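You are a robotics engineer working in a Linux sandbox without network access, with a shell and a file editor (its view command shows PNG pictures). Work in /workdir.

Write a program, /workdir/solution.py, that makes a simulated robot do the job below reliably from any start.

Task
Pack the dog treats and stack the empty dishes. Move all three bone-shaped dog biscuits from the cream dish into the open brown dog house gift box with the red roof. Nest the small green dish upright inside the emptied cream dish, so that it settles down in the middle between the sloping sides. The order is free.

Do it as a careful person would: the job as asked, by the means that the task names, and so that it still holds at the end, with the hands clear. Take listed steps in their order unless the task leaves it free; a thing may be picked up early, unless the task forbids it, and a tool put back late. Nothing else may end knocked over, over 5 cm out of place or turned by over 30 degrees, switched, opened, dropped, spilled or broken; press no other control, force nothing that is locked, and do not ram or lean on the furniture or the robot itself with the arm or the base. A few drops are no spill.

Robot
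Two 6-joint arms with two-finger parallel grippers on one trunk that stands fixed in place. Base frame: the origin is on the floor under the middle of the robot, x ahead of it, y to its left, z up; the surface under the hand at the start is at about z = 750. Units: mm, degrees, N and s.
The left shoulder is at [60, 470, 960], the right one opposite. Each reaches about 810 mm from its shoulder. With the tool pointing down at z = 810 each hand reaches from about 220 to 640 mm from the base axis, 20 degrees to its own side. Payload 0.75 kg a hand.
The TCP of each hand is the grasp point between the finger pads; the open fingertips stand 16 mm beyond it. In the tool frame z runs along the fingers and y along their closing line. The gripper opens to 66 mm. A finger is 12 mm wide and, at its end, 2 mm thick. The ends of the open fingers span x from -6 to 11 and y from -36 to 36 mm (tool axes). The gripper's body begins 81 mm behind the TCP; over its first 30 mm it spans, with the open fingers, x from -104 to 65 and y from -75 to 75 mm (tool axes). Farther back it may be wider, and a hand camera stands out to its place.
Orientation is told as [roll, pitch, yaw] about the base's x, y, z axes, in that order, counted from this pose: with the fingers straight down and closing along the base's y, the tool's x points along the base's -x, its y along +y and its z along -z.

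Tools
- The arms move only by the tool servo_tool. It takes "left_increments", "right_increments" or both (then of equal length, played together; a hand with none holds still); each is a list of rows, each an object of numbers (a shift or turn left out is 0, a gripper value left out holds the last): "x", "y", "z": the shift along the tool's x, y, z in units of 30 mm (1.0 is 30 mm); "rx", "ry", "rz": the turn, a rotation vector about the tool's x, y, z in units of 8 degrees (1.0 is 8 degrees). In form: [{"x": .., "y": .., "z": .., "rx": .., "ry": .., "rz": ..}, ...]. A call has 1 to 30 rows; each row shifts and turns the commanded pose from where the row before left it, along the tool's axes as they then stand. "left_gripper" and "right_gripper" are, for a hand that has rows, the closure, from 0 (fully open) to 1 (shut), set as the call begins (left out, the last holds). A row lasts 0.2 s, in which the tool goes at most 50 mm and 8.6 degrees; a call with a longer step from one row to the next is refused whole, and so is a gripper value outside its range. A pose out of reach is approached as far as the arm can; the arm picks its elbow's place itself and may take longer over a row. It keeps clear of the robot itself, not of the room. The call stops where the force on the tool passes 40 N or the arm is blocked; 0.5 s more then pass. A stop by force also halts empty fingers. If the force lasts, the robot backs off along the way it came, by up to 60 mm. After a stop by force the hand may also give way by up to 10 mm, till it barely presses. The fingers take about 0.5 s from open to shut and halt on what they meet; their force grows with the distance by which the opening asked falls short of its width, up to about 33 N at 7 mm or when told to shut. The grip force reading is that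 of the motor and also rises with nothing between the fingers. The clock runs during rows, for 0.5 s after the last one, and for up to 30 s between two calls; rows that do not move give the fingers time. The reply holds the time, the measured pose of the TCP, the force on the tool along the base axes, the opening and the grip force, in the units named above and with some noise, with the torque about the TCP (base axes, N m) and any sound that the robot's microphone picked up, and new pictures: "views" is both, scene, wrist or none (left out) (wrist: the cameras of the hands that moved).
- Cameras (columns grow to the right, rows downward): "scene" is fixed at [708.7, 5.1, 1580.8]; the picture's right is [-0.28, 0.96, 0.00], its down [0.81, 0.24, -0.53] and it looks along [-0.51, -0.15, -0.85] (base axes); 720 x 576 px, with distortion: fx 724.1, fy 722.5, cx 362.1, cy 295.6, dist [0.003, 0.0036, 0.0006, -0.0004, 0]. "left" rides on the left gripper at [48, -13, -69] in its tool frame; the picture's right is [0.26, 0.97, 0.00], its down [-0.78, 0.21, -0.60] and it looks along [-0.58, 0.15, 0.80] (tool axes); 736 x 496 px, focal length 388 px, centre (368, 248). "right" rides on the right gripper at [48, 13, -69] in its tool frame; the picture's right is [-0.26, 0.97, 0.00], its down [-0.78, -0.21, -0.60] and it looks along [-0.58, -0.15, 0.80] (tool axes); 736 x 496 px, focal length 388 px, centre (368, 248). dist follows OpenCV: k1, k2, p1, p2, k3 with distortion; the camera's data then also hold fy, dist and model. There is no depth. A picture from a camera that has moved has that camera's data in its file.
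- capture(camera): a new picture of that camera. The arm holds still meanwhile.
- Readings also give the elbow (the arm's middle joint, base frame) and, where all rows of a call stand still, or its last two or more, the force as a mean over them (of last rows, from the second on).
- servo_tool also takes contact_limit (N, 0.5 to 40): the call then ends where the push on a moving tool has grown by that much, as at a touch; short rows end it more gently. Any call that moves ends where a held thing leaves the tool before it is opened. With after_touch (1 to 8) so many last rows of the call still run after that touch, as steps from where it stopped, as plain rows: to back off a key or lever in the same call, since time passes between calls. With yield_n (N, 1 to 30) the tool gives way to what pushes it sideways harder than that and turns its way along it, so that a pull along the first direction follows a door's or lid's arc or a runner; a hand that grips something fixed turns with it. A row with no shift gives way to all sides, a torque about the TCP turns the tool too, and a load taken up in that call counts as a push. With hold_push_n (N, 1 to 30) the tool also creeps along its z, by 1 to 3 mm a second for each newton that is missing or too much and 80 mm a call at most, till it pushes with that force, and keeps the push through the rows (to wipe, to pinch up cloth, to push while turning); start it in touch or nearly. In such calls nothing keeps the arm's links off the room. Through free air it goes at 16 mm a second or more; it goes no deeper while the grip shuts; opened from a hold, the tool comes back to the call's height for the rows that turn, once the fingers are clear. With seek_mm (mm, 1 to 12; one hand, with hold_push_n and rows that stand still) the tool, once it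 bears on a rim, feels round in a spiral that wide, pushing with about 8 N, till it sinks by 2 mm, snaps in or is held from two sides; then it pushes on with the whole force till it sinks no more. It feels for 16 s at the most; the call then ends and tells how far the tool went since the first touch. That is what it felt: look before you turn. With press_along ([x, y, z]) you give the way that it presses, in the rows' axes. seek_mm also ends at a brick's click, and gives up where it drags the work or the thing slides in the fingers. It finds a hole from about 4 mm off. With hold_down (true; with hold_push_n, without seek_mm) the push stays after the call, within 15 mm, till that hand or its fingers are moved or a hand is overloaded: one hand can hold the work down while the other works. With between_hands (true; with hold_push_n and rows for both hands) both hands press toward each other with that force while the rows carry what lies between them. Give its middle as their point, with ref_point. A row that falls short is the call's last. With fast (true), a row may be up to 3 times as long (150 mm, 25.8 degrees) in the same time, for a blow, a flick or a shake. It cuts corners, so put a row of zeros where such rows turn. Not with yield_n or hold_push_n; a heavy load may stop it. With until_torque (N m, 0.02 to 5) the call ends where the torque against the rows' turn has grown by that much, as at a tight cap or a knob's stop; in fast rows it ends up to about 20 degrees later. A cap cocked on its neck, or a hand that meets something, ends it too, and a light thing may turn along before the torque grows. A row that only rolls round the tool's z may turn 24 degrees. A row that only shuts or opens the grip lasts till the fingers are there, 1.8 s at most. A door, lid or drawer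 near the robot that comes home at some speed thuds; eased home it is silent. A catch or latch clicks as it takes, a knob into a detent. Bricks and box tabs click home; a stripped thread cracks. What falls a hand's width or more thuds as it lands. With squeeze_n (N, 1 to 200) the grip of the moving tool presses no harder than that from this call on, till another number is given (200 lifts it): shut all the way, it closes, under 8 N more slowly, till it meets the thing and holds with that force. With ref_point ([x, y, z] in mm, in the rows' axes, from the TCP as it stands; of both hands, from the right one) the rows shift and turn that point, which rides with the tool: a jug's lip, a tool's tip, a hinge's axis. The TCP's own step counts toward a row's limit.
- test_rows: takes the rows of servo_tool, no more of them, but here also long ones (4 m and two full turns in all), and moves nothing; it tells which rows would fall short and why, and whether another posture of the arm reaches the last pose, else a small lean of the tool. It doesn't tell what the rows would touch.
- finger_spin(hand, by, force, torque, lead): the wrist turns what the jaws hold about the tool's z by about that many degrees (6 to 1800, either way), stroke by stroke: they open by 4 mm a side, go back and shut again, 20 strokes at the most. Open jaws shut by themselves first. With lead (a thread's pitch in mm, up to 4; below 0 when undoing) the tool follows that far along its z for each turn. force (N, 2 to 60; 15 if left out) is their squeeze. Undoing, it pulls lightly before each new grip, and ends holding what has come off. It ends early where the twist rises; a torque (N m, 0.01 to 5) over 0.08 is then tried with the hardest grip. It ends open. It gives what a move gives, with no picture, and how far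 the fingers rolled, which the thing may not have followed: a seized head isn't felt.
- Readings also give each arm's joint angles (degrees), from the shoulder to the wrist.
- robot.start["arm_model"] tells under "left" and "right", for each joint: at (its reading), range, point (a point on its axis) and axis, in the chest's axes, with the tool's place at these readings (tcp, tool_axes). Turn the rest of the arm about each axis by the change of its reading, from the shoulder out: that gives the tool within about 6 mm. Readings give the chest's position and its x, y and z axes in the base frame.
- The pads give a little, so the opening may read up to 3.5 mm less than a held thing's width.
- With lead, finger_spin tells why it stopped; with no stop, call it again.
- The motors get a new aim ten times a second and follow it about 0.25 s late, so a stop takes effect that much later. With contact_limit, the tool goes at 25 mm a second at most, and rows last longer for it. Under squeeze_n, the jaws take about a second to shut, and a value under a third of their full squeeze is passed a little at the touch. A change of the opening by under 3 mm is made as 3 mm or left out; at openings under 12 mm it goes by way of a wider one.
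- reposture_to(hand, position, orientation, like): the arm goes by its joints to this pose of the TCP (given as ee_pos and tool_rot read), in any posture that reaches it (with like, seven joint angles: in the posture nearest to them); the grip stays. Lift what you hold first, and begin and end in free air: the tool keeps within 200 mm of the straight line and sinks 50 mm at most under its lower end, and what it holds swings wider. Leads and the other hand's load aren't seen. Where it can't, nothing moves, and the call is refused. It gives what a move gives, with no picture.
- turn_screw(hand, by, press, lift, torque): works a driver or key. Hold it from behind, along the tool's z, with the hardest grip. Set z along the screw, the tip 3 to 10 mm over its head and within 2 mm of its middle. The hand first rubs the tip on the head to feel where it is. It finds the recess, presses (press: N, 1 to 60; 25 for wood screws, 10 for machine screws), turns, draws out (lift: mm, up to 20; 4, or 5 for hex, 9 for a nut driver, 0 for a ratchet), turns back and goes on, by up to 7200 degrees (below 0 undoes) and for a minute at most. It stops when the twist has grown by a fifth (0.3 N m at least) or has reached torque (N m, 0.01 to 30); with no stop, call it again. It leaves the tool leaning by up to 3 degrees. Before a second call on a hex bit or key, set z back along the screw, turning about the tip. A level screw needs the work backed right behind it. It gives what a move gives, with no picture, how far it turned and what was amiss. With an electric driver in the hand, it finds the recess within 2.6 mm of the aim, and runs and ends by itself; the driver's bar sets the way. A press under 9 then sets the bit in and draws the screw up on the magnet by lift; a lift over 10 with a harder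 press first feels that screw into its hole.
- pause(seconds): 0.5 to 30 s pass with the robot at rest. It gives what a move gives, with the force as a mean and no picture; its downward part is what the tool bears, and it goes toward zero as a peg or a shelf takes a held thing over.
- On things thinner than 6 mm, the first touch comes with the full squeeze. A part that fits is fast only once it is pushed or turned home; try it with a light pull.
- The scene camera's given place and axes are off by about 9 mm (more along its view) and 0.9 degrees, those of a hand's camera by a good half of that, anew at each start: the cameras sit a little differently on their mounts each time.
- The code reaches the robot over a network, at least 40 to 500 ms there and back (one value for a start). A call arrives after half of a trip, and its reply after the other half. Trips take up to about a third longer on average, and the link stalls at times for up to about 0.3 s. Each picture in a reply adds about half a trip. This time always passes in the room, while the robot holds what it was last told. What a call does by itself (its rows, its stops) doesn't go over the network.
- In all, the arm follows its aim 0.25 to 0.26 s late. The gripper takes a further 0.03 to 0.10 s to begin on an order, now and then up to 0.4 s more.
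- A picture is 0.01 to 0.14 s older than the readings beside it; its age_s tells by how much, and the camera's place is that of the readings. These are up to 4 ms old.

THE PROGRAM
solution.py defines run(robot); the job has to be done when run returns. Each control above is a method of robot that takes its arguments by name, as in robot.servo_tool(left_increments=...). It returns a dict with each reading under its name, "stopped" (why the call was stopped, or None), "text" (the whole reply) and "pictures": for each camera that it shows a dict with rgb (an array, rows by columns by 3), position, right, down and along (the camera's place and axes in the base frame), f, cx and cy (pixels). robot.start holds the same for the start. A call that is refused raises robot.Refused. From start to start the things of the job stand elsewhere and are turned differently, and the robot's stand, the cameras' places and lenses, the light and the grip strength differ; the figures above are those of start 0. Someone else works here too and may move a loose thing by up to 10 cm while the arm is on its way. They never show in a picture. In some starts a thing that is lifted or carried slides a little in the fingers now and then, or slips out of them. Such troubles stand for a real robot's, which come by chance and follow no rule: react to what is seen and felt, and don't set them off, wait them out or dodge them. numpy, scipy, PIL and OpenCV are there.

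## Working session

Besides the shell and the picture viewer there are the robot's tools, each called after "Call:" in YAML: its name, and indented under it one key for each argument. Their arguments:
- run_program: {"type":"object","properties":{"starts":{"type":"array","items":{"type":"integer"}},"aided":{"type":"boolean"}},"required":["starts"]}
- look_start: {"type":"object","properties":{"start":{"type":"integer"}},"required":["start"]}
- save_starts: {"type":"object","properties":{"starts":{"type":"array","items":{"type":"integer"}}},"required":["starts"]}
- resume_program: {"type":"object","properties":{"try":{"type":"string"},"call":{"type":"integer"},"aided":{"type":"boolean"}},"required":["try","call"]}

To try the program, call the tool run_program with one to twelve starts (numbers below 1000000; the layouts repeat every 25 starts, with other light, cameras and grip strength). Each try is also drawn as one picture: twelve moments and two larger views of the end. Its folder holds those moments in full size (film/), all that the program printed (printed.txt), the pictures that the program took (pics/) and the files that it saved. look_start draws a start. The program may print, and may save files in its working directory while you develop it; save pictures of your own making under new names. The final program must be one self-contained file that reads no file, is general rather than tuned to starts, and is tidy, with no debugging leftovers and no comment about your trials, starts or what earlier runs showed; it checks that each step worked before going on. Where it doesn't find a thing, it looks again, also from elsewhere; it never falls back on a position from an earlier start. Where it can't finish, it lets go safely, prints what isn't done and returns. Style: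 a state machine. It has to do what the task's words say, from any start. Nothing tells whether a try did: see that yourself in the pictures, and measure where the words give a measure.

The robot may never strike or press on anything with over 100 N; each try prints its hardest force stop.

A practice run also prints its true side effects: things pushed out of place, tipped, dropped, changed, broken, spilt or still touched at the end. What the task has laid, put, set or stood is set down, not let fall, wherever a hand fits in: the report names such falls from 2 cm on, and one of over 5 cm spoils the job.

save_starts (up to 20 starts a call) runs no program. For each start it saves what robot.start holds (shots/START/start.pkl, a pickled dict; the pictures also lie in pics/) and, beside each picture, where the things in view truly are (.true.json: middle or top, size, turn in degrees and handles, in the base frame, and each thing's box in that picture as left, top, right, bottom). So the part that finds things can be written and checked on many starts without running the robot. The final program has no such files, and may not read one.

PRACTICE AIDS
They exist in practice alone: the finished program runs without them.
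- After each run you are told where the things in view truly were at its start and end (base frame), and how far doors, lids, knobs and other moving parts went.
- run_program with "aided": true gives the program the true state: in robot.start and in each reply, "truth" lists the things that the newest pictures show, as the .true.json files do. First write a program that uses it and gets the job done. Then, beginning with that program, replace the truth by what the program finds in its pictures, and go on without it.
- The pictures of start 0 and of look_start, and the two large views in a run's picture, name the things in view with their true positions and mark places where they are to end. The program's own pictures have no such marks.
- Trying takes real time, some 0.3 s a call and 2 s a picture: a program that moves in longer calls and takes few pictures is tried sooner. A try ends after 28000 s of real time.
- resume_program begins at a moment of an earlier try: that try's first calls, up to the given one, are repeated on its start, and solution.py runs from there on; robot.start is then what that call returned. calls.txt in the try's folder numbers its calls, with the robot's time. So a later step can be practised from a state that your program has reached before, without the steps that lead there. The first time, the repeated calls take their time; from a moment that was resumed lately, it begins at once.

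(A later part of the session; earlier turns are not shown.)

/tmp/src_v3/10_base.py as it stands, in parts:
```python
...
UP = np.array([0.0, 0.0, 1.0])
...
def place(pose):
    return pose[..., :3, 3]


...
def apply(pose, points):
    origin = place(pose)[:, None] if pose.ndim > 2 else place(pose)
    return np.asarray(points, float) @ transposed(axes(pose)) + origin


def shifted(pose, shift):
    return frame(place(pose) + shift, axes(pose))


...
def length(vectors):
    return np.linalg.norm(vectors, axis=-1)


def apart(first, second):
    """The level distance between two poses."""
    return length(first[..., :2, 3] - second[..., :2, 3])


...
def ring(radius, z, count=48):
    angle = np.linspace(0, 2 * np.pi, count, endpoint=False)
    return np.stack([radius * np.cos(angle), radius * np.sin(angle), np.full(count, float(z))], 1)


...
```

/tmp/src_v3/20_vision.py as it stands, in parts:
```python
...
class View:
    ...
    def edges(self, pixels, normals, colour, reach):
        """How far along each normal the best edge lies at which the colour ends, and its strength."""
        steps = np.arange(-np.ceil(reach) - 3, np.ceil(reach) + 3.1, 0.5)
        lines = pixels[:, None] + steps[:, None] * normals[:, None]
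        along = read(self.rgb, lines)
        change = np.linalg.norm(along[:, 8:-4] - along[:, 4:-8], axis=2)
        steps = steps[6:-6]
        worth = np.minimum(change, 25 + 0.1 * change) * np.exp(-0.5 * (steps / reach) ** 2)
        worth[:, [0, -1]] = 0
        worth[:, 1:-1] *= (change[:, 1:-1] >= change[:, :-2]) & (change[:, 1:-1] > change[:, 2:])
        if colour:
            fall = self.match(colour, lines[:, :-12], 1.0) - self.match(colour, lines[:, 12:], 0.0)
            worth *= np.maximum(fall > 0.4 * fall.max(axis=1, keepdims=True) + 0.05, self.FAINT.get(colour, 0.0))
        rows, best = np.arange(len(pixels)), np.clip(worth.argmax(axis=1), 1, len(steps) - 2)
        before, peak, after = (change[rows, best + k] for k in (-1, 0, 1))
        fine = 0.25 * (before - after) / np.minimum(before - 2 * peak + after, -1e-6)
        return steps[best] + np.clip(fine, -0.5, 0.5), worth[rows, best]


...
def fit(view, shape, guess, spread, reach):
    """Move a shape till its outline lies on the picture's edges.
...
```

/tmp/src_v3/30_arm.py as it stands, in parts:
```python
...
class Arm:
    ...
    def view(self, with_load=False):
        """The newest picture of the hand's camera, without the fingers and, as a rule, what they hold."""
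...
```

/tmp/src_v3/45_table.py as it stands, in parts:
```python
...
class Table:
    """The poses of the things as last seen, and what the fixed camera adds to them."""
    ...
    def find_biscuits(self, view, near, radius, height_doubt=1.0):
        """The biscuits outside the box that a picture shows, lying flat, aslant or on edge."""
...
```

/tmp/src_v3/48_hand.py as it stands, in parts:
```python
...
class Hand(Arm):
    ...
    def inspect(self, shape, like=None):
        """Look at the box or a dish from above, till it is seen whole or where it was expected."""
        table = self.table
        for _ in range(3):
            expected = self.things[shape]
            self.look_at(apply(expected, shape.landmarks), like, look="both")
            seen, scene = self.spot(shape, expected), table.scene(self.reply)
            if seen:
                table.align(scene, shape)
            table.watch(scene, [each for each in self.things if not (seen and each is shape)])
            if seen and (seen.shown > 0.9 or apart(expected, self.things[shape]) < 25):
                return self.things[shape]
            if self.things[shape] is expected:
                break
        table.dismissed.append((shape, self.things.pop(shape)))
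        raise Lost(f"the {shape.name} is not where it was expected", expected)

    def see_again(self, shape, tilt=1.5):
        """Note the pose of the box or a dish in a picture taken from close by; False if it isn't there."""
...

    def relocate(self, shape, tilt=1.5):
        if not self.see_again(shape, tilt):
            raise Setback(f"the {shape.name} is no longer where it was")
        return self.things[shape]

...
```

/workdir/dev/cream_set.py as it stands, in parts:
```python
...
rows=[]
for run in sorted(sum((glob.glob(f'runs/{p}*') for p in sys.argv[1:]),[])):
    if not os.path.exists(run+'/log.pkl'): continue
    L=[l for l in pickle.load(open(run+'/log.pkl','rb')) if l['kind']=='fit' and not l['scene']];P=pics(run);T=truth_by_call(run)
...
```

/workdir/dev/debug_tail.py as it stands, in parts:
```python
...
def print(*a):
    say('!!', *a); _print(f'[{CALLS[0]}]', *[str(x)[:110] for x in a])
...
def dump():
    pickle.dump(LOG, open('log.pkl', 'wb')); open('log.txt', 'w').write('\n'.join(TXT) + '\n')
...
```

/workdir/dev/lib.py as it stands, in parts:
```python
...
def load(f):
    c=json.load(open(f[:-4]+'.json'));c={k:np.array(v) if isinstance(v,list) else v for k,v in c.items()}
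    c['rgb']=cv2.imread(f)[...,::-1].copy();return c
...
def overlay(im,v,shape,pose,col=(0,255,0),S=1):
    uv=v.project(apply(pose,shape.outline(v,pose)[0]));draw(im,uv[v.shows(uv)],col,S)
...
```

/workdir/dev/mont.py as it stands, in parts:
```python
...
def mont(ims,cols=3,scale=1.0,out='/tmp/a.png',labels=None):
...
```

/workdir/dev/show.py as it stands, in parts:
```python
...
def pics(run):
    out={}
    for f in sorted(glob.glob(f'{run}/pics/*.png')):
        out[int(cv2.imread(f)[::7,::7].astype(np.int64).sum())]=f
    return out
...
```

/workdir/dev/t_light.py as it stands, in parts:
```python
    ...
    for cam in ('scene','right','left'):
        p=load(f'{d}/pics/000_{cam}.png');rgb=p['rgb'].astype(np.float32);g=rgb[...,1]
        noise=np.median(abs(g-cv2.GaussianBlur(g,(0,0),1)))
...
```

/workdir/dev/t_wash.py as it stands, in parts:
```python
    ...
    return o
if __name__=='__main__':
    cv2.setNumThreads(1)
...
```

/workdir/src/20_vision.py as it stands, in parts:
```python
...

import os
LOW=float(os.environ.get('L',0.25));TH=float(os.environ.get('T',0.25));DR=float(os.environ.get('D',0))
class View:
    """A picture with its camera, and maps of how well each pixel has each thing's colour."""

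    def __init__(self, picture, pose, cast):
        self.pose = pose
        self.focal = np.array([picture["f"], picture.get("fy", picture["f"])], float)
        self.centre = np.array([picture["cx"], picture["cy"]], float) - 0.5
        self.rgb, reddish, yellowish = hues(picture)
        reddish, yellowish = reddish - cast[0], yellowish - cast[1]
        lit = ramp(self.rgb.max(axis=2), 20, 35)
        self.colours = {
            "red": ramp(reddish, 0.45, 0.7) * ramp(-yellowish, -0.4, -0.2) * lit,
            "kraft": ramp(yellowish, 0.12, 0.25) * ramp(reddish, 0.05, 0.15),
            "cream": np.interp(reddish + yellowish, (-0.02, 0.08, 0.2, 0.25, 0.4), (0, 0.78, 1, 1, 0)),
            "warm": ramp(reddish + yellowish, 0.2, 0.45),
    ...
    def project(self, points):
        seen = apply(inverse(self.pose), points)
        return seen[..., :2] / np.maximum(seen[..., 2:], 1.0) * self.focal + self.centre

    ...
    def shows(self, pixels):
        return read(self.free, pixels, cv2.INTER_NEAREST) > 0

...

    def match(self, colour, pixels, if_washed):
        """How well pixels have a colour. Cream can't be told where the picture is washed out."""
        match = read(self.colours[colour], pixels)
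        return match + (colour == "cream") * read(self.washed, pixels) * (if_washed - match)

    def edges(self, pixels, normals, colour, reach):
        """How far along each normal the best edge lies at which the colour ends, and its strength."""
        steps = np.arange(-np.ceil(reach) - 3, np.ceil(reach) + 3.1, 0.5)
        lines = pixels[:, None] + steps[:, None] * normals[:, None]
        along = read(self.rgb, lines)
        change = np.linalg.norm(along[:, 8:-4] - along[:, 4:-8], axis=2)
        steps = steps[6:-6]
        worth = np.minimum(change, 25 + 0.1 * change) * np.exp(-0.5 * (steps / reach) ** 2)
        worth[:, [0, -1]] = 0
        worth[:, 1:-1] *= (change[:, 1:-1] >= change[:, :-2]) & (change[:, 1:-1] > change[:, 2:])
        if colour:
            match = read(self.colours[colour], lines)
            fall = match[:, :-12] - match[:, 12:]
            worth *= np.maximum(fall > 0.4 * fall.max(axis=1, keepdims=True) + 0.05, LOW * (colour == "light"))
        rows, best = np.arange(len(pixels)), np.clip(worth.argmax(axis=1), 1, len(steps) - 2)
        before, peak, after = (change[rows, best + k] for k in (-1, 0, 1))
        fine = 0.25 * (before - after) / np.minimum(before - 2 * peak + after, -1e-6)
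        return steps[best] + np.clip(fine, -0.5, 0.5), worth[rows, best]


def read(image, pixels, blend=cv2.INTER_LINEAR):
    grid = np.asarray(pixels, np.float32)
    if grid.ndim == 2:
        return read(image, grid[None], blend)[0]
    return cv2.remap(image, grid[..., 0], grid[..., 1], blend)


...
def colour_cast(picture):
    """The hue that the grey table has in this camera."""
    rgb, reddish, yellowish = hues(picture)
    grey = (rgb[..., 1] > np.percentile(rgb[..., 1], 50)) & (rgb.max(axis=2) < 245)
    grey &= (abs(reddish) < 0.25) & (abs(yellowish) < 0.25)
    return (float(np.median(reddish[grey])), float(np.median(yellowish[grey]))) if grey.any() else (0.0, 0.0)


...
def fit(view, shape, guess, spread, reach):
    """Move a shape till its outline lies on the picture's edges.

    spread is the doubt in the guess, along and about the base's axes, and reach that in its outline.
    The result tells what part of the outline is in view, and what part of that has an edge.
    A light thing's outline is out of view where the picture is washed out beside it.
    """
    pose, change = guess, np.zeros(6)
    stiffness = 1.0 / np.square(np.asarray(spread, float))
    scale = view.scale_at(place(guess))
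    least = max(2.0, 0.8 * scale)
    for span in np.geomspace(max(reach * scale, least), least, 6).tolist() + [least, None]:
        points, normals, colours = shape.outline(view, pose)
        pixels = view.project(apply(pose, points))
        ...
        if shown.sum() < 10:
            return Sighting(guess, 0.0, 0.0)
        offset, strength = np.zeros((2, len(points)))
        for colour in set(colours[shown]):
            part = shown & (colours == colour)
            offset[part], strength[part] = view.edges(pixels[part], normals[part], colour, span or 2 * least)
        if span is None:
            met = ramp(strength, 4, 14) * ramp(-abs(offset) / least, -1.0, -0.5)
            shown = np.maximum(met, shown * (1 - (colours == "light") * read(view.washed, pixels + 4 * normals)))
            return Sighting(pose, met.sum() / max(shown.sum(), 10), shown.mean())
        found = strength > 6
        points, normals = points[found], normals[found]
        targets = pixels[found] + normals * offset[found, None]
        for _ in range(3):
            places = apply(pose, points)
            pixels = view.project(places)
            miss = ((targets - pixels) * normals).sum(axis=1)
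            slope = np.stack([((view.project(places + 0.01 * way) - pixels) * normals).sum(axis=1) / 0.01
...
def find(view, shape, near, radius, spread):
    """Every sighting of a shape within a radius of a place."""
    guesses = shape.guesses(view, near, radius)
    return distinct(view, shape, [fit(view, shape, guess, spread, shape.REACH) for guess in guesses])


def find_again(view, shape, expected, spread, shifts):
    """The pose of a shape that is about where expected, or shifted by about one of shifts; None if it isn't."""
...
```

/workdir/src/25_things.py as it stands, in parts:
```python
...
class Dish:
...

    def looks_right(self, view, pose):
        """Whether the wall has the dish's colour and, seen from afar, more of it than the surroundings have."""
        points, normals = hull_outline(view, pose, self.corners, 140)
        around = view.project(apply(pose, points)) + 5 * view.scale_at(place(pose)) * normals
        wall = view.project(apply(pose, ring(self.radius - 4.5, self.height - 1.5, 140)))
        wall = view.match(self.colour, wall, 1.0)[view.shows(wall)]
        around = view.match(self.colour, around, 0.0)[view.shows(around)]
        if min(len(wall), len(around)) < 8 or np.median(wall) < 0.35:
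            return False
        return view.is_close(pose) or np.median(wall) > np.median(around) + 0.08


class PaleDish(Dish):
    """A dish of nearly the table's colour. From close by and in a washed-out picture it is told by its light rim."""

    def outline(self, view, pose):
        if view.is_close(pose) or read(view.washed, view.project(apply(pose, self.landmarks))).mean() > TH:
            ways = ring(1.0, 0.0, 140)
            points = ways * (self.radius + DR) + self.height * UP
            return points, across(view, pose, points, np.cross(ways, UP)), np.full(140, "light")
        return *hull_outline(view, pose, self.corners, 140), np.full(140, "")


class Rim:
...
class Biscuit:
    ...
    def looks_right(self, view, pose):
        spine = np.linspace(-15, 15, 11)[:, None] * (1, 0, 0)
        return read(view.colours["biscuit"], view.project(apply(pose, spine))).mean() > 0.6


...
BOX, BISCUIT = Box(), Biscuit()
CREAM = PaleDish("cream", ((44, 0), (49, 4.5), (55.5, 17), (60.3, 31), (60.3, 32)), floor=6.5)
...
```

View /tmp/a.png

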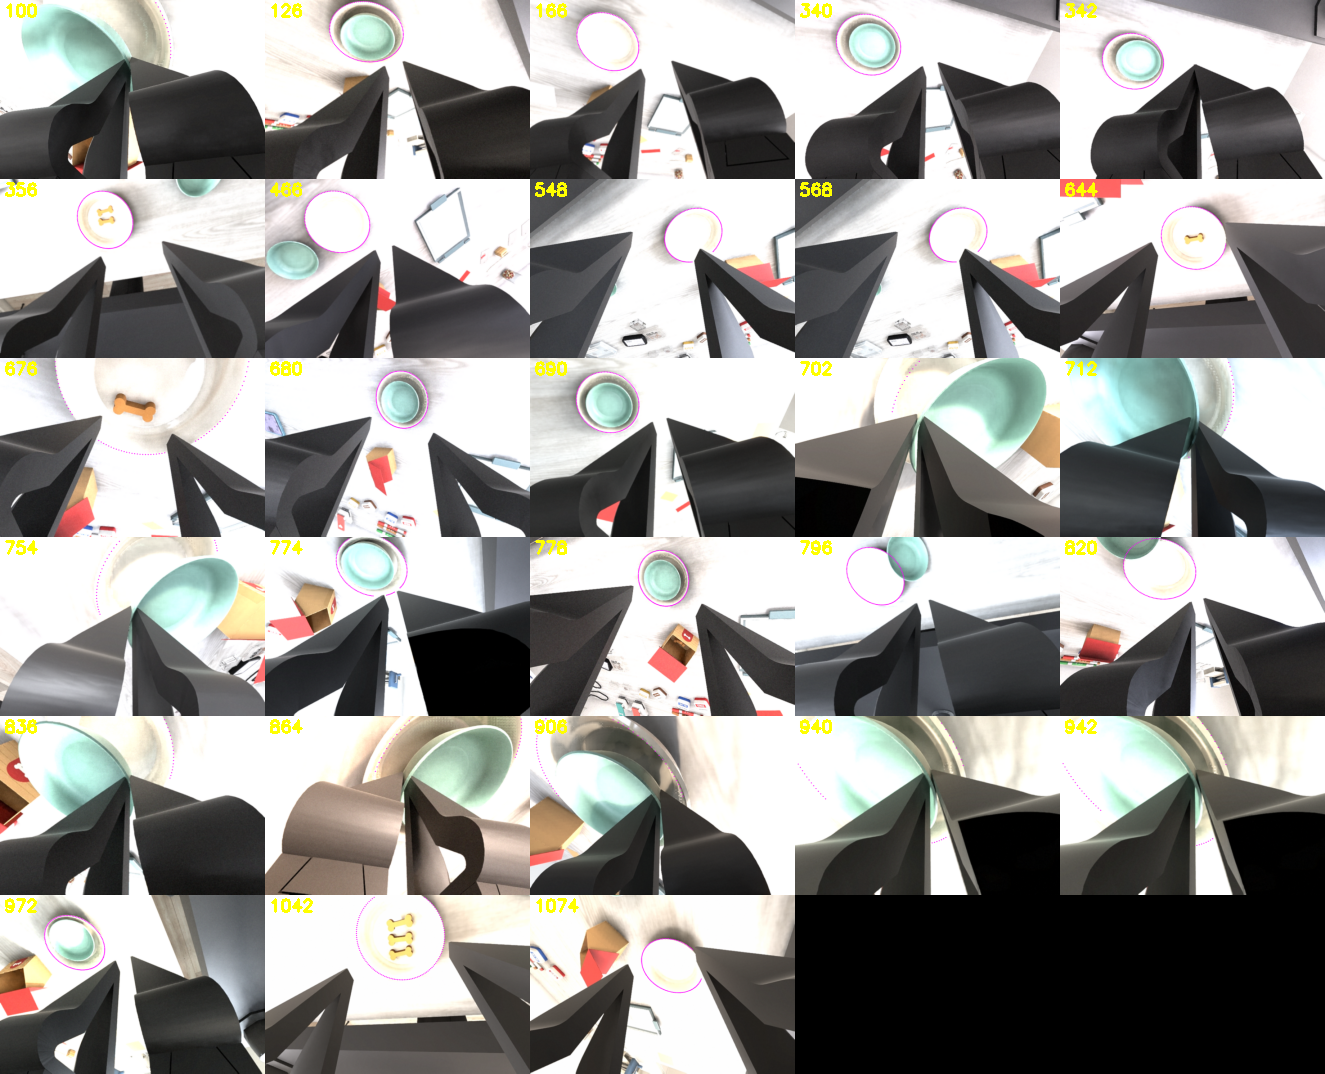

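```bash
cd /workdir && python3 - <<'E'
def sub(p,*pairs):
    s=open(p).read()
    for a,b in pairs:
        assert s.count(a)==1,(p,a,s.count(a));s=s.replace(a,b)
    open(p,'w').write(s)
sub('/workdir/src/20_vision.py',
("import os\nLOW=float(os.environ.get('L',0.25));TH=float(os.environ.get('T',0.25));DR=float(os.environ.get('D',0))\n",""),
("LOW * (colour","0.25 * (colour"),
('''    def match(self, colour, pixels, if_washed):''','''    def washed_share(self, points):
        """How much of the picture is washed out at those points that it shows."""
        pixels = self.project(points)
        shown = self.shows(pixels)
        return read(self.washed, pixels) @ shown / max(shown.sum(), 1)

    def match(self, colour, pixels, if_washed):'''))
sub('/workdir/src/25_things.py',
("read(view.washed, view.project(apply(pose, self.landmarks))).mean() > TH","view.washed_share(apply(pose, self.landmarks)) > 0.2"),
("ways * (self.radius + DR) +","ways * (self.radius + 0.3) +"))
sub('/workdir/src/48_hand.py',
('''            if self.things[shape] is expected:
                break
''','''            if self.things[shape] is expected:
                if self.is_dazzled_at(shape):
                    return self.relocate(shape)
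                break
'''),
('''    def relocate(self, shape, tilt=1.5):
        if not self.see_again(shape, tilt):
''','''    def is_dazzled_at(self, shape):
        """Whether this is the cream dish, and the newest picture too washed out to show that it has gone."""
        return shape is CREAM and self.view().washed_share(apply(self.things[CREAM], CREAM.landmarks)) > 0.4

    def relocate(self, shape, tilt=1.5):
        if not self.see_again(shape, tilt) and not self.is_dazzled_at(shape):
'''))
E
cat > dev/t_aug.py <<'E'
"""python3 -m dev.t_aug MODE [step]: all logged wrist searches again, on changed pictures"""
from dev.show import *
from multiprocessing import Pool
import collections,functools
if not os.path.exists('/tmp/all.pkl'):
    rows=[]
    for run in sorted(sum((glob.glob(f'runs/{p}*') for p in '013 014 015 020 021 024 025'.split()),[])):
        if not os.path.exists(run+'/log.pkl'): continue
        L=[l for l in pickle.load(open(run+'/log.pkl','rb')) if l['kind']=='fit' and not l['scene']];P=pics(run);G=collections.defaultdict(list)
        for l in L: G[l['key'],l['name'],l['spread'][0]].append(l)
        for (key,name,sp),ls in G.items():
            b=max(ls,key=lambda x:x['support']*np.sqrt(x['shown']))
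            if key in P and b['support']>0.75 and b['shown']>0.15: rows.append(dict(ls[0],best=b['pose'],bshown=b['shown'],file=P[key],run=run,kind=f"{name}-{ {15:'find',6:'again',4:'held',5:'find'}[sp]}"))
    pickle.dump(rows,open('/tmp/all.pkl','wb'))
rows=pickle.load(open('/tmp/all.pkl','rb'));mode=sys.argv[1]
def change(rgb,level):
    x=rgb.astype(np.float32);rng=np.random.default_rng(0)
    if mode[0]=='g': x=x*float(mode[1:])/level
    if mode[0]=='b': x=cv2.GaussianBlur(x,(0,0),float(mode[1:]))
    if mode[0]=='n': x=x+float(mode[1:])*rng.standard_normal(x.shape)
    return np.clip(x,0,255).astype(np.uint8)
@functools.lru_cache(None)
def start(f):
    p=load(f);level=np.percentile(p['rgb'][...,1],75);p['rgb']=change(p['rgb'],level);return level,colour_cast(p)
def view_for(r):
    level,cast=start(r['run']+'/pics/000_'+r['file'].split('_')[-1]);p=load(r['file']);p['rgb']=change(p['rgb'],level)
    v=View(p,r['view'],cast);v.free=np.unpackbits(r['free'])[:v.free.size].reshape(v.free.shape);return v
def one(k):
    r=rows[k];v=view_for(r);S=SH[r['name']];how=r['kind'].split('-')[1];p=None
    top=lambda q:apply(q,getattr(S,'height',0)*UP)
    if how=='find' and S is BISCUIT:
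        T=Table.__new__(Table);T.things={};T.floor_under=lambda g:place(r['best'])[2]-4.5
        p=min(T.find_biscuits(v,place(r['best']),40,r['spread'][2]),key=lambda q:apart(q,r['best']),default=None)
    elif how=='find':
        f=find(v,S,place(r['best']),140,r['spread']);p=f[0].pose if f and f[0].support>=0.6 else None
    else: p=find_again(v,S,r['guess'],r['spread'],ring(10,0,6) if how=='again' else S.REACH*np.array([[0.8],[-0.8],[1.6],[2.4]])*-UP)
    dazzled=S is CREAM and p is None and v.washed_share(apply(r['best'],CREAM.landmarks))>0.4
    if dazzled and how=='find':
        p=find_again(v,S,shifted(r['best'],(7,-7,0)),(6,6,3,1.5,1.5,3),ring(10,0,6))
    return k,None if p is None else float(length(top(p)-top(r['best']))),dazzled
if __name__=='__main__':
    cv2.setNumThreads(1);step=int(sys.argv[2]) if len(sys.argv)>2 else 4
    ks=[k for k in range(0,len(rows),step) if rows[k]['kind'][-4:]!='find' or rows[k]['bshown']>0.5]
    with Pool(2) as P: R=P.map(one,ks,8)
    pickle.dump(R,open('/tmp/aug.pkl','wb'));print('==',mode)
    for kind in sorted({rows[k]['kind'] for k in ks}):
        a=[o for o in R if rows[o[0]]['kind']==kind];e=[o[1] for o in a if o[1] is not None]
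        print(f'{kind:14}',len(a),'missed',sum(o[1] is None and not o[2] for o in a),'blind',sum(o[1] is None and o[2] for o in a),'err',np.percentile(e,[50,90,98,100]),[o[0] for o in a if (o[1] is None and not o[2]) or (o[1] or 0)>8][:6])
E
export OMP_NUM_THREADS=1 OPENBLAS_NUM_THREADS=1; python3 - <<'E'
import cv2,numpy as np,glob
L=sorted((round(np.percentile(cv2.imread(f)[...,1],75)),f.split('/')[1],f[-9:-4]) for f in glob.glob('runs/02[2367]*/pics/000_[lr]*.png'));print(L[:4],L[len(L)//2],L[-6:])
E
time python3 -m dev.t_aug n0 5; python3 -m dev.t_aug g280 5
```

```text
[(101, '022_start505', 'right'), (115, '027_start611', 'right'), (124, '022_start503', 'right'), (127, '023_start521', 'right')] (164, '027_start617', 'right') [(213, '026_start603', '_left'), (215, '027_start622', '_left'), (218, '022_start510', '_left'), (222, '023_start519', '_left'), (232, '027_start617', '_left'), (255, '027_start618', 'right')]
== n0
BISCUIT-find   104 missed 0 blind 0 err [0.1 0.8 1.1 1.3] []
BISCUIT-held   95 missed 0 blind 0 err [0.  0.  0.1 0.2] []
BOX-again      147 missed 0 blind 0 err [0. 0. 0. 0.] []
BOX-find       21 missed 0 blind 0 err [0.  0.  0.1 0.1] []
CREAM-again    68 missed 0 blind 0 err [0.9 2.6 3.2 8.5] [2640]
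CREAM-find     77 missed 0 blind 0 err [0.1 2.  5.2 6.3] []
GREEN-again    42 missed 0 blind 0 err [0.  0.  0.1 0.1] []
GREEN-find     42 missed 0 blind 0 err [0.  0.1 1.8 7.3] []
GREEN-held     64 missed 0 blind 0 err [0.  0.  0.1 2.7] []
== g280
BISCUIT-find   104 missed 1 blind 0 err [0.2 0.9 1.3 2. ] [3005]
BISCUIT-held   95 missed 5 blind 0 err [0.1 0.4 0.7 1.2] [440, 1385, 2580, 2900, 3280]
BOX-again      147 missed 0 blind 0 err [0.1 0.4 1.  1.6] []
BOX-find       21 missed 2 blind 0 err [0.1 0.3 0.3 0.3] [0, 2600]
CREAM-again    68 missed 1 blind 0 err [0.8 2.6 3.7 6.2] [850]
CREAM-find     77 missed 1 blind 2 err [1.5 5.2 6.9 7.1] [3110]
GREEN-again    42 missed 6 blind 0 err [1.4 2.4 4.4 4.4] [595, 1025, 1230, 1920, 2550, 3045]
GREEN-find     42 missed 10 blind 0 err [ 1.   7.5 22.1 24.8] [35, 60, 415, 1030, 1660, 1885]
GREEN-held     64 missed 14 blind 0 err [0.6 4.  5.5 5.7] [75, 220, 450, 650, 945, 1020]
real	1m18.885s
user	1m47.310s
sys	0m6.279s
```

```bash
cd /workdir && export OMP_NUM_THREADS=1 OPENBLAS_NUM_THREADS=1 && cat > dev/t_tmp.py <<'E'
import sys;sys.argv=['x',sys.argv[1]]+sys.argv[2:]
from dev.t_aug import *
R=pickle.load(open('/tmp/aug.pkl','rb'));ims=[];labs=[];per=collections.Counter()
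for k,e,d in R:
    r=rows[k]
    if ((e is None and not d) or (e or 0)>8) and per[r['kind']]<4:
        per[r['kind']]+=1;v=view_for(r);S=SH[r['name']];im=np.ascontiguousarray(v.rgb[...,::-1]).astype(np.uint8)
        s=fit(v,S,r['best'],r['spread'],S.REACH);overlay(im,v,S,s.pose,(255,0,255))
        ims.append(im);labs.append(f"{k} {r['kind']} {s.support:.2f} {e and round(e)}")
mont(ims,5,0.37,labels=labs)
E
python3 -m dev.t_tmp g280; python3 - <<'E'
import cv2,numpy as np
for f,pt in (('141_right',(282,135)),('140_right',(85,150)),('030_right',(30,240))):
    print(f,cv2.imread(f'/workdir/runs/027_start618/pics/{f}.png')[pt[1]-5:pt[1]+5,pt[0]-5:pt[0]+5].mean((0,1))[::-1].round())
E
```

```text
141_right [228. 255. 237.]
140_right [207. 247. 217.]
030_right [226. 255. 229.]
```

View /tmp/a.png

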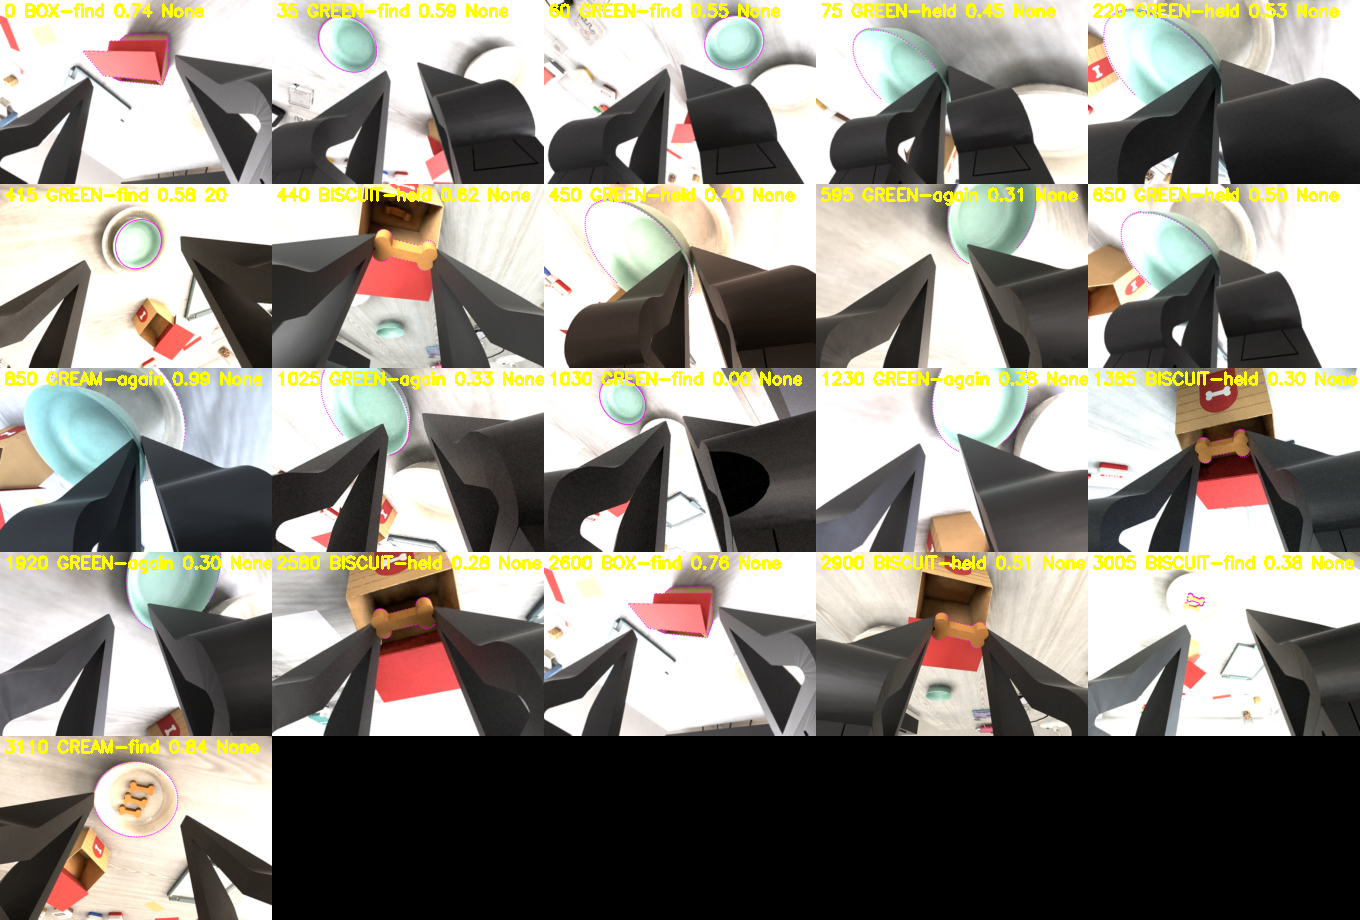

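```bash
cd /workdir && export OMP_NUM_THREADS=1 OPENBLAS_NUM_THREADS=1 && python3 - <<'E'
def sub(p,*pairs):
    s=open(p).read()
    for a,b in pairs:
        assert s.count(a)==1,(p,a,s.count(a));s=s.replace(a,b)
    open(p,'w').write(s)
sub('/workdir/src/20_vision.py',
('''each thing's colour."""

''','''each thing's colour."""

    # The colours that are lost where a picture is washed out.
    PALE = ("cream", "green")

'''),
("Cream can't be told where","A pale one can't be told where"),
('(colour == "cream") * read(self.washed','(colour in self.PALE) * read(self.washed'),
('''            match = read(self.colours[colour], lines)
            fall = match[:, :-12] - match[:, 12:]
''','''            fall = self.match(colour, lines[:, :-12], 1.0) - self.match(colour, lines[:, 12:], 0.0)
'''),
("A light thing's outline is","A pale thing's outline is"),
('''            shown = np.maximum(met, shown * (1 - (colours == "light") * read(view.washed, pixels + 4 * normals)))
''','''            lost = np.isin(colours, ("light", *view.PALE)) * read(view.washed, pixels + 4 * normals)
            shown = np.maximum(met, shown * (1 - lost))
'''))
E
python3 -m dev.t_aug g280 5;  python3 -m dev.t_tmp g280; python3 -m dev.t_aug g230 5 | grep -E "GREEN|CREAM|=="; python3 -m dev.t_aug n0 5 | grep -E "GREEN|CREAM|=="
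```

```text
== g280
BISCUIT-find   104 missed 1 blind 0 err [0.2 0.9 1.3 2. ] [3005]
BISCUIT-held   95 missed 5 blind 0 err [0.1 0.4 0.7 1.2] [440, 1385, 2580, 2900, 3280]
BOX-again      147 missed 0 blind 0 err [0.1 0.4 1.  1.6] []
BOX-find       21 missed 2 blind 0 err [0.1 0.3 0.3 0.3] [0, 2600]
CREAM-again    68 missed 1 blind 0 err [0.8 2.6 3.7 6.2] [850]
CREAM-find     77 missed 1 blind 2 err [1.5 5.2 6.9 7.1] [3110]
GREEN-again    42 missed 3 blind 0 err [0.8 2.6 3.9 4.4] [595, 1025, 1920]
GREEN-find     42 missed 0 blind 0 err [  0.4   4.7  86.1 109.6] [1030, 2440, 2555]
GREEN-held     64 missed 1 blind 0 err [0.8 4.4 5.4 5.6] [1020]
== g230
CREAM-again    68 missed 0 blind 0 err [0.8 2.3 3.1 3.9] []
CREAM-find     77 missed 0 blind 0 err [0.9 2.7 6.2 6.9] []
GREEN-again    42 missed 0 blind 0 err [0.2 2.4 2.8 3.3] []
GREEN-find     42 missed 1 blind 0 err [ 0.1  0.9  7.4 14.6] [2440, 2555]
GREEN-held     64 missed 0 blind 0 err [0.1 2.  3.9 5.6] []
== n0
CREAM-again    68 missed 0 blind 0 err [0.9 2.6 3.2 8.5] [2640]
CREAM-find     77 missed 0 blind 0 err [0.1 2.  5.2 6.3] []
GREEN-again    42 missed 0 blind 0 err [0.  0.  0.1 0.1] []
GREEN-find     42 missed 0 blind 0 err [0.  0.1 1.5 7.3] []
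GREEN-held     64 missed 0 blind 0 err [0.  0.  2.8 7.1] []
```

View /tmp/a.png

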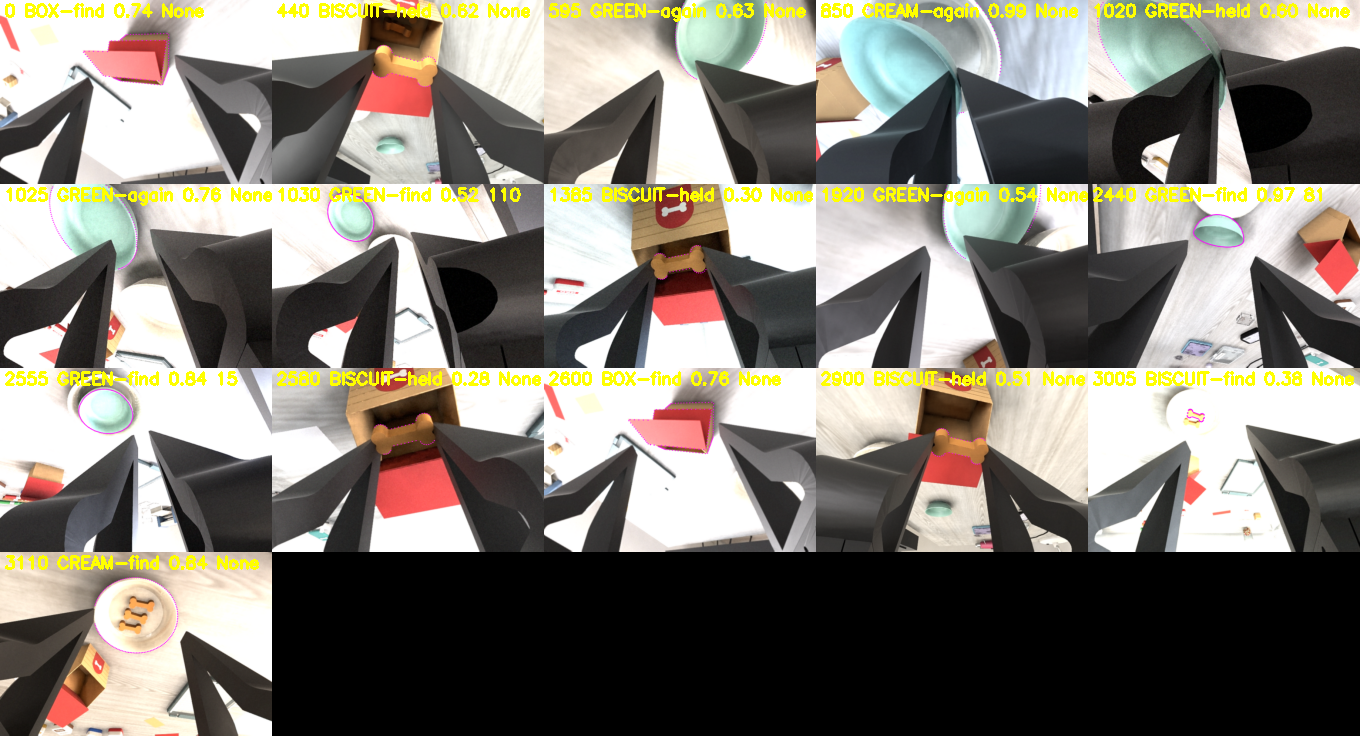

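```bash
cd /workdir && export OMP_NUM_THREADS=1 OPENBLAS_NUM_THREADS=1 && python3 - <<'E'
def sub(p,*pairs):
    s=open(p).read()
    for a,b in pairs:
        assert s.count(a)==1,(p,a,s.count(a));s=s.replace(a,b)
    open(p,'w').write(s)
sub('/workdir/src/20_vision.py',
('''    # The colours that are lost where a picture is washed out.
    PALE = ("cream", "green")
''','''    # The dishes' edges, which can vanish where a picture is washed out.
    PALE = ("light", "green")
'''),
("A pale one can't be told where","Cream can't be told where"),
('(colour in self.PALE) * read(self.washed','(colour == "cream") * read(self.washed'),
('''            fall = self.match(colour, lines[:, :-12], 1.0) - self.match(colour, lines[:, 12:], 0.0)
''','''            match = read(self.colours[colour], lines)
            fall = np.maximum(match, (colour in self.PALE) * read(self.washed, lines))[:, :-12] - match[:, 12:]
'''),
('np.isin(colours, ("light", *view.PALE))','np.isin(colours, view.PALE)'))
E
for m in g280 g230 n0; do python3 -m dev.t_aug $m 5 | grep -E "GREEN|CREAM|=="; done
sed -i 's/np.median(wall) < 0.35/np.percentile(wall, 65) < 0.35/' src/25_things.py; for m in g280; do python3 -m dev.t_aug $m 5 | grep -E "GREEN|CREAM|=="; done; cat dev/t_start.py dev/t_scene.py | cut -c1-250; ls shots | wc -l
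```

```text
== g280
CREAM-again    68 missed 1 blind 0 err [0.8 2.6 3.7 6.2] [850]
CREAM-find     77 missed 1 blind 2 err [1.5 5.2 6.9 7.1] [3110]
GREEN-again    42 missed 4 blind 0 err [0.7 2.7 3.9 4.4] [595, 1025, 1920, 3045]
GREEN-find     42 missed 2 blind 0 err [ 0.4  1.3  7.  13.6] [1030, 2440, 2555]
GREEN-held     64 missed 13 blind 0 err [ 0.5  4.1  5.6 10.9] [75, 220, 450, 650, 945, 1020]
== g230
CREAM-again    68 missed 0 blind 0 err [0.8 2.3 3.1 3.9] []
CREAM-find     77 missed 0 blind 0 err [0.9 2.7 6.2 6.9] []
GREEN-again    42 missed 0 blind 0 err [0.2 2.4 2.9 3.3] []
GREEN-find     42 missed 1 blind 0 err [ 0.1  0.7  7.2 14.3] [2440, 2555]
GREEN-held     64 missed 4 blind 0 err [0.1 1.4 3.2 4.1] [1095, 1880, 2830, 2890]
== n0
CREAM-again    68 missed 0 blind 0 err [0.9 2.6 3.2 8.5] [2640]
CREAM-find     77 missed 0 blind 0 err [0.1 2.  5.2 6.3] []
GREEN-again    42 missed 0 blind 0 err [0.  0.  0.1 0.1] []
GREEN-find     42 missed 0 blind 0 err [0.  0.1 1.9 7.3] []
GREEN-held     64 missed 0 blind 0 err [0.  0.  3.1 7.1] []
== g280
CREAM-again    68 missed 1 blind 0 err [0.8 2.6 3.7 6.2] [850]
CREAM-find     77 missed 1 blind 2 err [1.5 5.2 6.9 7.1] [3110]
GREEN-again    42 missed 3 blind 0 err [0.5 2.6 3.9 4.4] [595, 1025, 1920]
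GREEN-find     42 missed 2 blind 0 err [ 0.4  1.3  7.  13.6] [1030, 2440, 2555]
GREEN-held     64 missed 8 blind 0 err [ 0.6  4.2  5.5 10.9] [450, 650, 1020, 1445, 1655, 1880]
"""things found in the start pictures of all saved starts"""
from dev.lib import *
from multiprocessing import Pool
def one(d):
    s=int(d[6:]);st=pickle.load(open(f'{d}/start.pkl','rb'));T=truth(s);out=[]
    class R: start=st
    t=Table(R);t.survey(st)
    for n,sh in(('box',BOX),('cream',CREAM),('green',GREEN)):
        if sh not in t.things: out.append(f'{n} NONE')
        elif apart(t.things[sh],T[n])>35 or sh is BOX and abs(wrap(yaw_of(t.things[sh])-yaw_of(T[n])))>10: out.append(f'{n} OFF {apart(t.things[sh],T[n]):.0f}')
    e=[min(apart(a,b) for b in T['bis']) for a in t.biscuits]
    if sum(x<35 for x in e)!=3 or any(x>=35 for x in e): out.append(f'bis {np.round(e)}')
    for h in ('right','left'):
        a=Arm(R,h);v=a.view()
        for n,sh in(('box',BOX),('cream',CREAM),('green',GREEN)):
            if v.shows(v.project(apply(T[n],sh.corners))).mean()>.9:
                f=find(v,sh,place(T[n]),140,(15,15,8,4,4,15))
                if not f or f[0].support<.7 or apart(f[0].pose,T[n])>45: out.append(f'{h} {n} {[(round(x.support,2),round(apart(x.pose,T[n]))) for x in f]}')
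    return s,out
if __name__=='__main__':
    with Pool(2) as p:
        for s,o in p.imap(one,sorted(glob.glob('shots/*'),key=lambda d:int(d[6:]))):
            if o: print(s,'; '.join(o).replace('np.float64',''),flush=True)
from dev.lib import *
for s in range(40):
    c=pickle.load(open(f'shots/{s}/start.pkl','rb'))['pictures']['scene'];T=truth(s);t0=time.time()
    v=View(c,camera_pose(c),colour_cast(c));out=f'{s:2d}'
    for n,sh in(('box',BOX),('cream',CREAM),('green',GREEN)):
        r=find(v,sh,(450,-30,750),450,(15,15,12,.7,.7,15))
        if not r: out+=f' | {n} NONE';continue
        a=r[0];out+=f' | {n} {apart(a.pose,T[n]):4.1f} '+(f'{wrap(yaw_of(a.pose)-yaw_of(T[n])):4.1f} ' if n=='box' else '')+f'{a.support:.2f} {a.shown:.2f}'
        o=[x.support for x in r if apart(x.pose,a.pose)>10 or (n=='box' and abs(wrap(yaw_of(x.pose)-yaw_of(a.pose)))>5)]
        if o: out+=f' alt{max(o):.2f}'
    r=find(v,BISCUIT,(450,-30,750),450,(5,5,3,.5,.5,15))
    out+=' | '+' '.join(f'{min(apart(a.pose,b) for b in T["bis"]):.0f}/{a.support:.2f}' for a in r)
    print(out,f'{time.time()-t0:.1f}s')
120
```

```bash
cd /workdir && export OMP_NUM_THREADS=1 OPENBLAS_NUM_THREADS=1 && python3 - <<'E'
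p='/workdir/src/25_things.py';s=open(p).read()
s=s.replace('np.percentile(wall, 65) < 0.35','np.median(wall) < 0.35')
a=s.index('''    def looks_right(self, view, pose):
        """Whether the wall has''');b=s.index('\n\nclass PaleDish')
old=s[a:b]
s=s[:a]+'''    def looks_right(self, view, pose):
        pixels = view.project(apply(pose, self.solid))
        return read(view.colours[self.colour], pixels) @ view.shows(pixels) > 0.3 * view.shows(pixels).sum()
'''+s[b:]
s=s.replace('''np.full(140, "")

''','''np.full(140, "")

'''+old+'\n',1)
open(p,'w').write(s)
E
sed -n 26,112p src/25_things.py; for m in g280 g230 n0; do python3 -m dev.t_aug $m 5 | grep -E "GREEN|=="; done
```

```text
    def __init__(self, colour, wall, floor):
        self.name, self.colour, self.wall, self.floor = f"{colour} dish", colour, np.array(wall, float), floor
        self.radius, self.height = self.wall[-1]
        self.corners = np.concatenate([ring(radius, z, 72) for radius, z in wall])
        self.landmarks = ring(self.radius + 12, self.height, 20)
        heights = floor + (self.height - floor) * np.array([0.08, 0.25, 0.6, 1.0])
        self.solid = np.concatenate([ring(self.radius_at(z) - 4, z, 56) for z in heights]
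                                    + [ring(self.radius, self.height, 56), ring(*wall[0], 28)])

    def radius_at(self, z):
        return np.interp(z, self.wall[:, 1], self.wall[:, 0])

    def gap_to(self, points):
        z = points[..., 2]
        return gap_to_block(length(points[..., :2]) - self.radius_at(z), np.maximum(-z, z - self.height))

    def outline(self, view, pose):
        if view.is_close(pose):
            return self.rim_outline(view, pose)
        return *hull_outline(view, pose, self.corners, 140), np.full(140, self.colour)

    def rim_outline(self, view, pose):
        ways, top = ring(1.0, 0.0, 140), self.height * UP
        sight = apply(inverse(pose), place(view.pose)) - ways * self.radius - top
        far = ((ways - 0.25 * UP) * sight).sum(axis=1) < 0
        points = ways * np.where(far, self.radius, self.radius - 1)[:, None] + top
        return points, across(view, pose, points, np.cross(ways, UP)), np.where(far, self.colour, "")

    def guesses(self, view, near, radius):
        """Places at which the picture has a circle as wide as the rim."""
        step = 2.0
        places = level_grid(near, radius + self.radius + 10, TABLE_Z + self.height, step)
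        pixels = view.project(places)
        shown = view.shows(pixels).astype(np.float32)
        flat = read(cv2.GaussianBlur(view.rgb, (0, 0), 0.5 * view.scale_at(near)), pixels)
        dx, dy = (cv2.Sobel(flat, cv2.CV_32F, *order) / 8 for order in ((1, 0), (0, 1)))
        weight = shown / ((dx * dx + dy * dy).sum(axis=2) + 25)
        line = np.arange(-np.ceil(self.radius / step) - 4, np.ceil(self.radius / step) + 5) * step
        x, y = np.meshgrid(line, line)
        band = np.exp(-0.5 * ((np.hypot(x, y) - self.radius + 1) / 2.0) ** 2)
        band, angle = band / band.sum(), 2 * np.arctan2(y, x)
        score = correlate((dx * dx - dy * dy).sum(axis=2) * weight, band * np.cos(angle))
        score += correlate(2 * (dx * dy).sum(axis=2) * weight, band * np.sin(angle))
        score /= np.maximum(correlate(shown, band), 0.5)
        wall = abs(np.hypot(x, y) - self.radius + 8) < 7
        score += correlate(view.match(self.colour, pixels, 0.5) * shown, wall / wall.sum()) - 0.4
        score[np.linalg.norm(places[..., :2] - near[:2], axis=2) > radius] = 0
        return [upright(*places[at][:2]) for at in peaks(score, 0.15, 8, 4)]

    def same(self, first, second):
        return apart(first, second) < self.radius

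    def looks_right(self, view, pose):
        pixels = view.project(apply(pose, self.solid))
        return read(view.colours[self.colour], pixels) @ view.shows(pixels) > 0.3 * view.shows(pixels).sum()


class PaleDish(Dish):
    """A dish of nearly the table's colour. From close by and in a washed-out picture it is told by its light rim."""

    def outline(self, view, pose):
        if view.is_close(pose) or view.washed_share(apply(pose, self.landmarks)) > 0.2:
            ways = ring(1.0, 0.0, 140)
            points = ways * (self.radius + 0.3) + self.height * UP
            return points, across(view, pose, points, np.cross(ways, UP)), np.full(140, "light")
        return *hull_outline(view, pose, self.corners, 140), np.full(140, "")

    def looks_right(self, view, pose):
        """Whether the wall has the dish's colour and, seen from afar, more of it than the surroundings have."""
        points, normals = hull_outline(view, pose, self.corners, 140)
        around = view.project(apply(pose, points)) + 5 * view.scale_at(place(pose)) * normals
        wall = view.project(apply(pose, ring(self.radius - 4.5, self.height - 1.5, 140)))
        wall = view.match(self.colour, wall, 1.0)[view.shows(wall)]
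        around = view.match(self.colour, around, 0.0)[view.shows(around)]
        if min(len(wall), len(around)) < 8 or np.median(wall) < 0.35:
            return False
        return view.is_close(pose) or np.median(wall) > np.median(around) + 0.08


class Rim:
    """The rim of a dish alone. Seen from a slant, it marks the middle better than the whole outline does."""

    def __init__(self, dish):
        self.outline = dish.rim_outline


== g280
GREEN-again    42 missed 3 blind 0 err [0.5 2.6 3.9 4.4] [595, 1025, 1920]
GREEN-find     42 missed 2 blind 0 err [ 0.4  1.3  7.  13.6] [1030, 2440, 2555]
GREEN-held     64 missed 7 blind 0 err [ 0.6  4.1  5.5 10.9] [450, 1020, 1345, 1445, 1880, 2830]
== g230
GREEN-again    42 missed 0 blind 0 err [0.2 2.4 2.9 3.3] []
GREEN-find     42 missed 1 blind 0 err [ 0.1  0.7  7.2 14.3] [2440, 2555]
GREEN-held     64 missed 0 blind 0 err [0.1 1.2 3.2 4.1] []
== n0
GREEN-again    42 missed 0 blind 0 err [0.  0.  0.1 0.1] []
GREEN-find     42 missed 0 blind 0 err [0.  0.1 1.9 7.3] []
GREEN-held     64 missed 0 blind 0 err [0.  0.  3.1 7.1] []
```

```bash
cd /workdir && export OMP_NUM_THREADS=1 OPENBLAS_NUM_THREADS=1 && time python3 -m dev.t_start > /tmp/start_new.txt; mv src /tmp/src_new && cp -r /tmp/src_v3 src && python3 -m dev.t_start > /tmp/start_old.txt; rm -r src && mv /tmp/src_new src; wc -l /tmp/start_*.txt; diff /tmp/start_old.txt /tmp/start_new.txt | cut -c1-170; grep -c PaleDish src/25_things.py
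```

```text
 16 /tmp/start_new.txt
 16 /tmp/start_old.txt
 32 total
2
real	1m20.315s
user	2m27.372s
sys	0m3.324s
```

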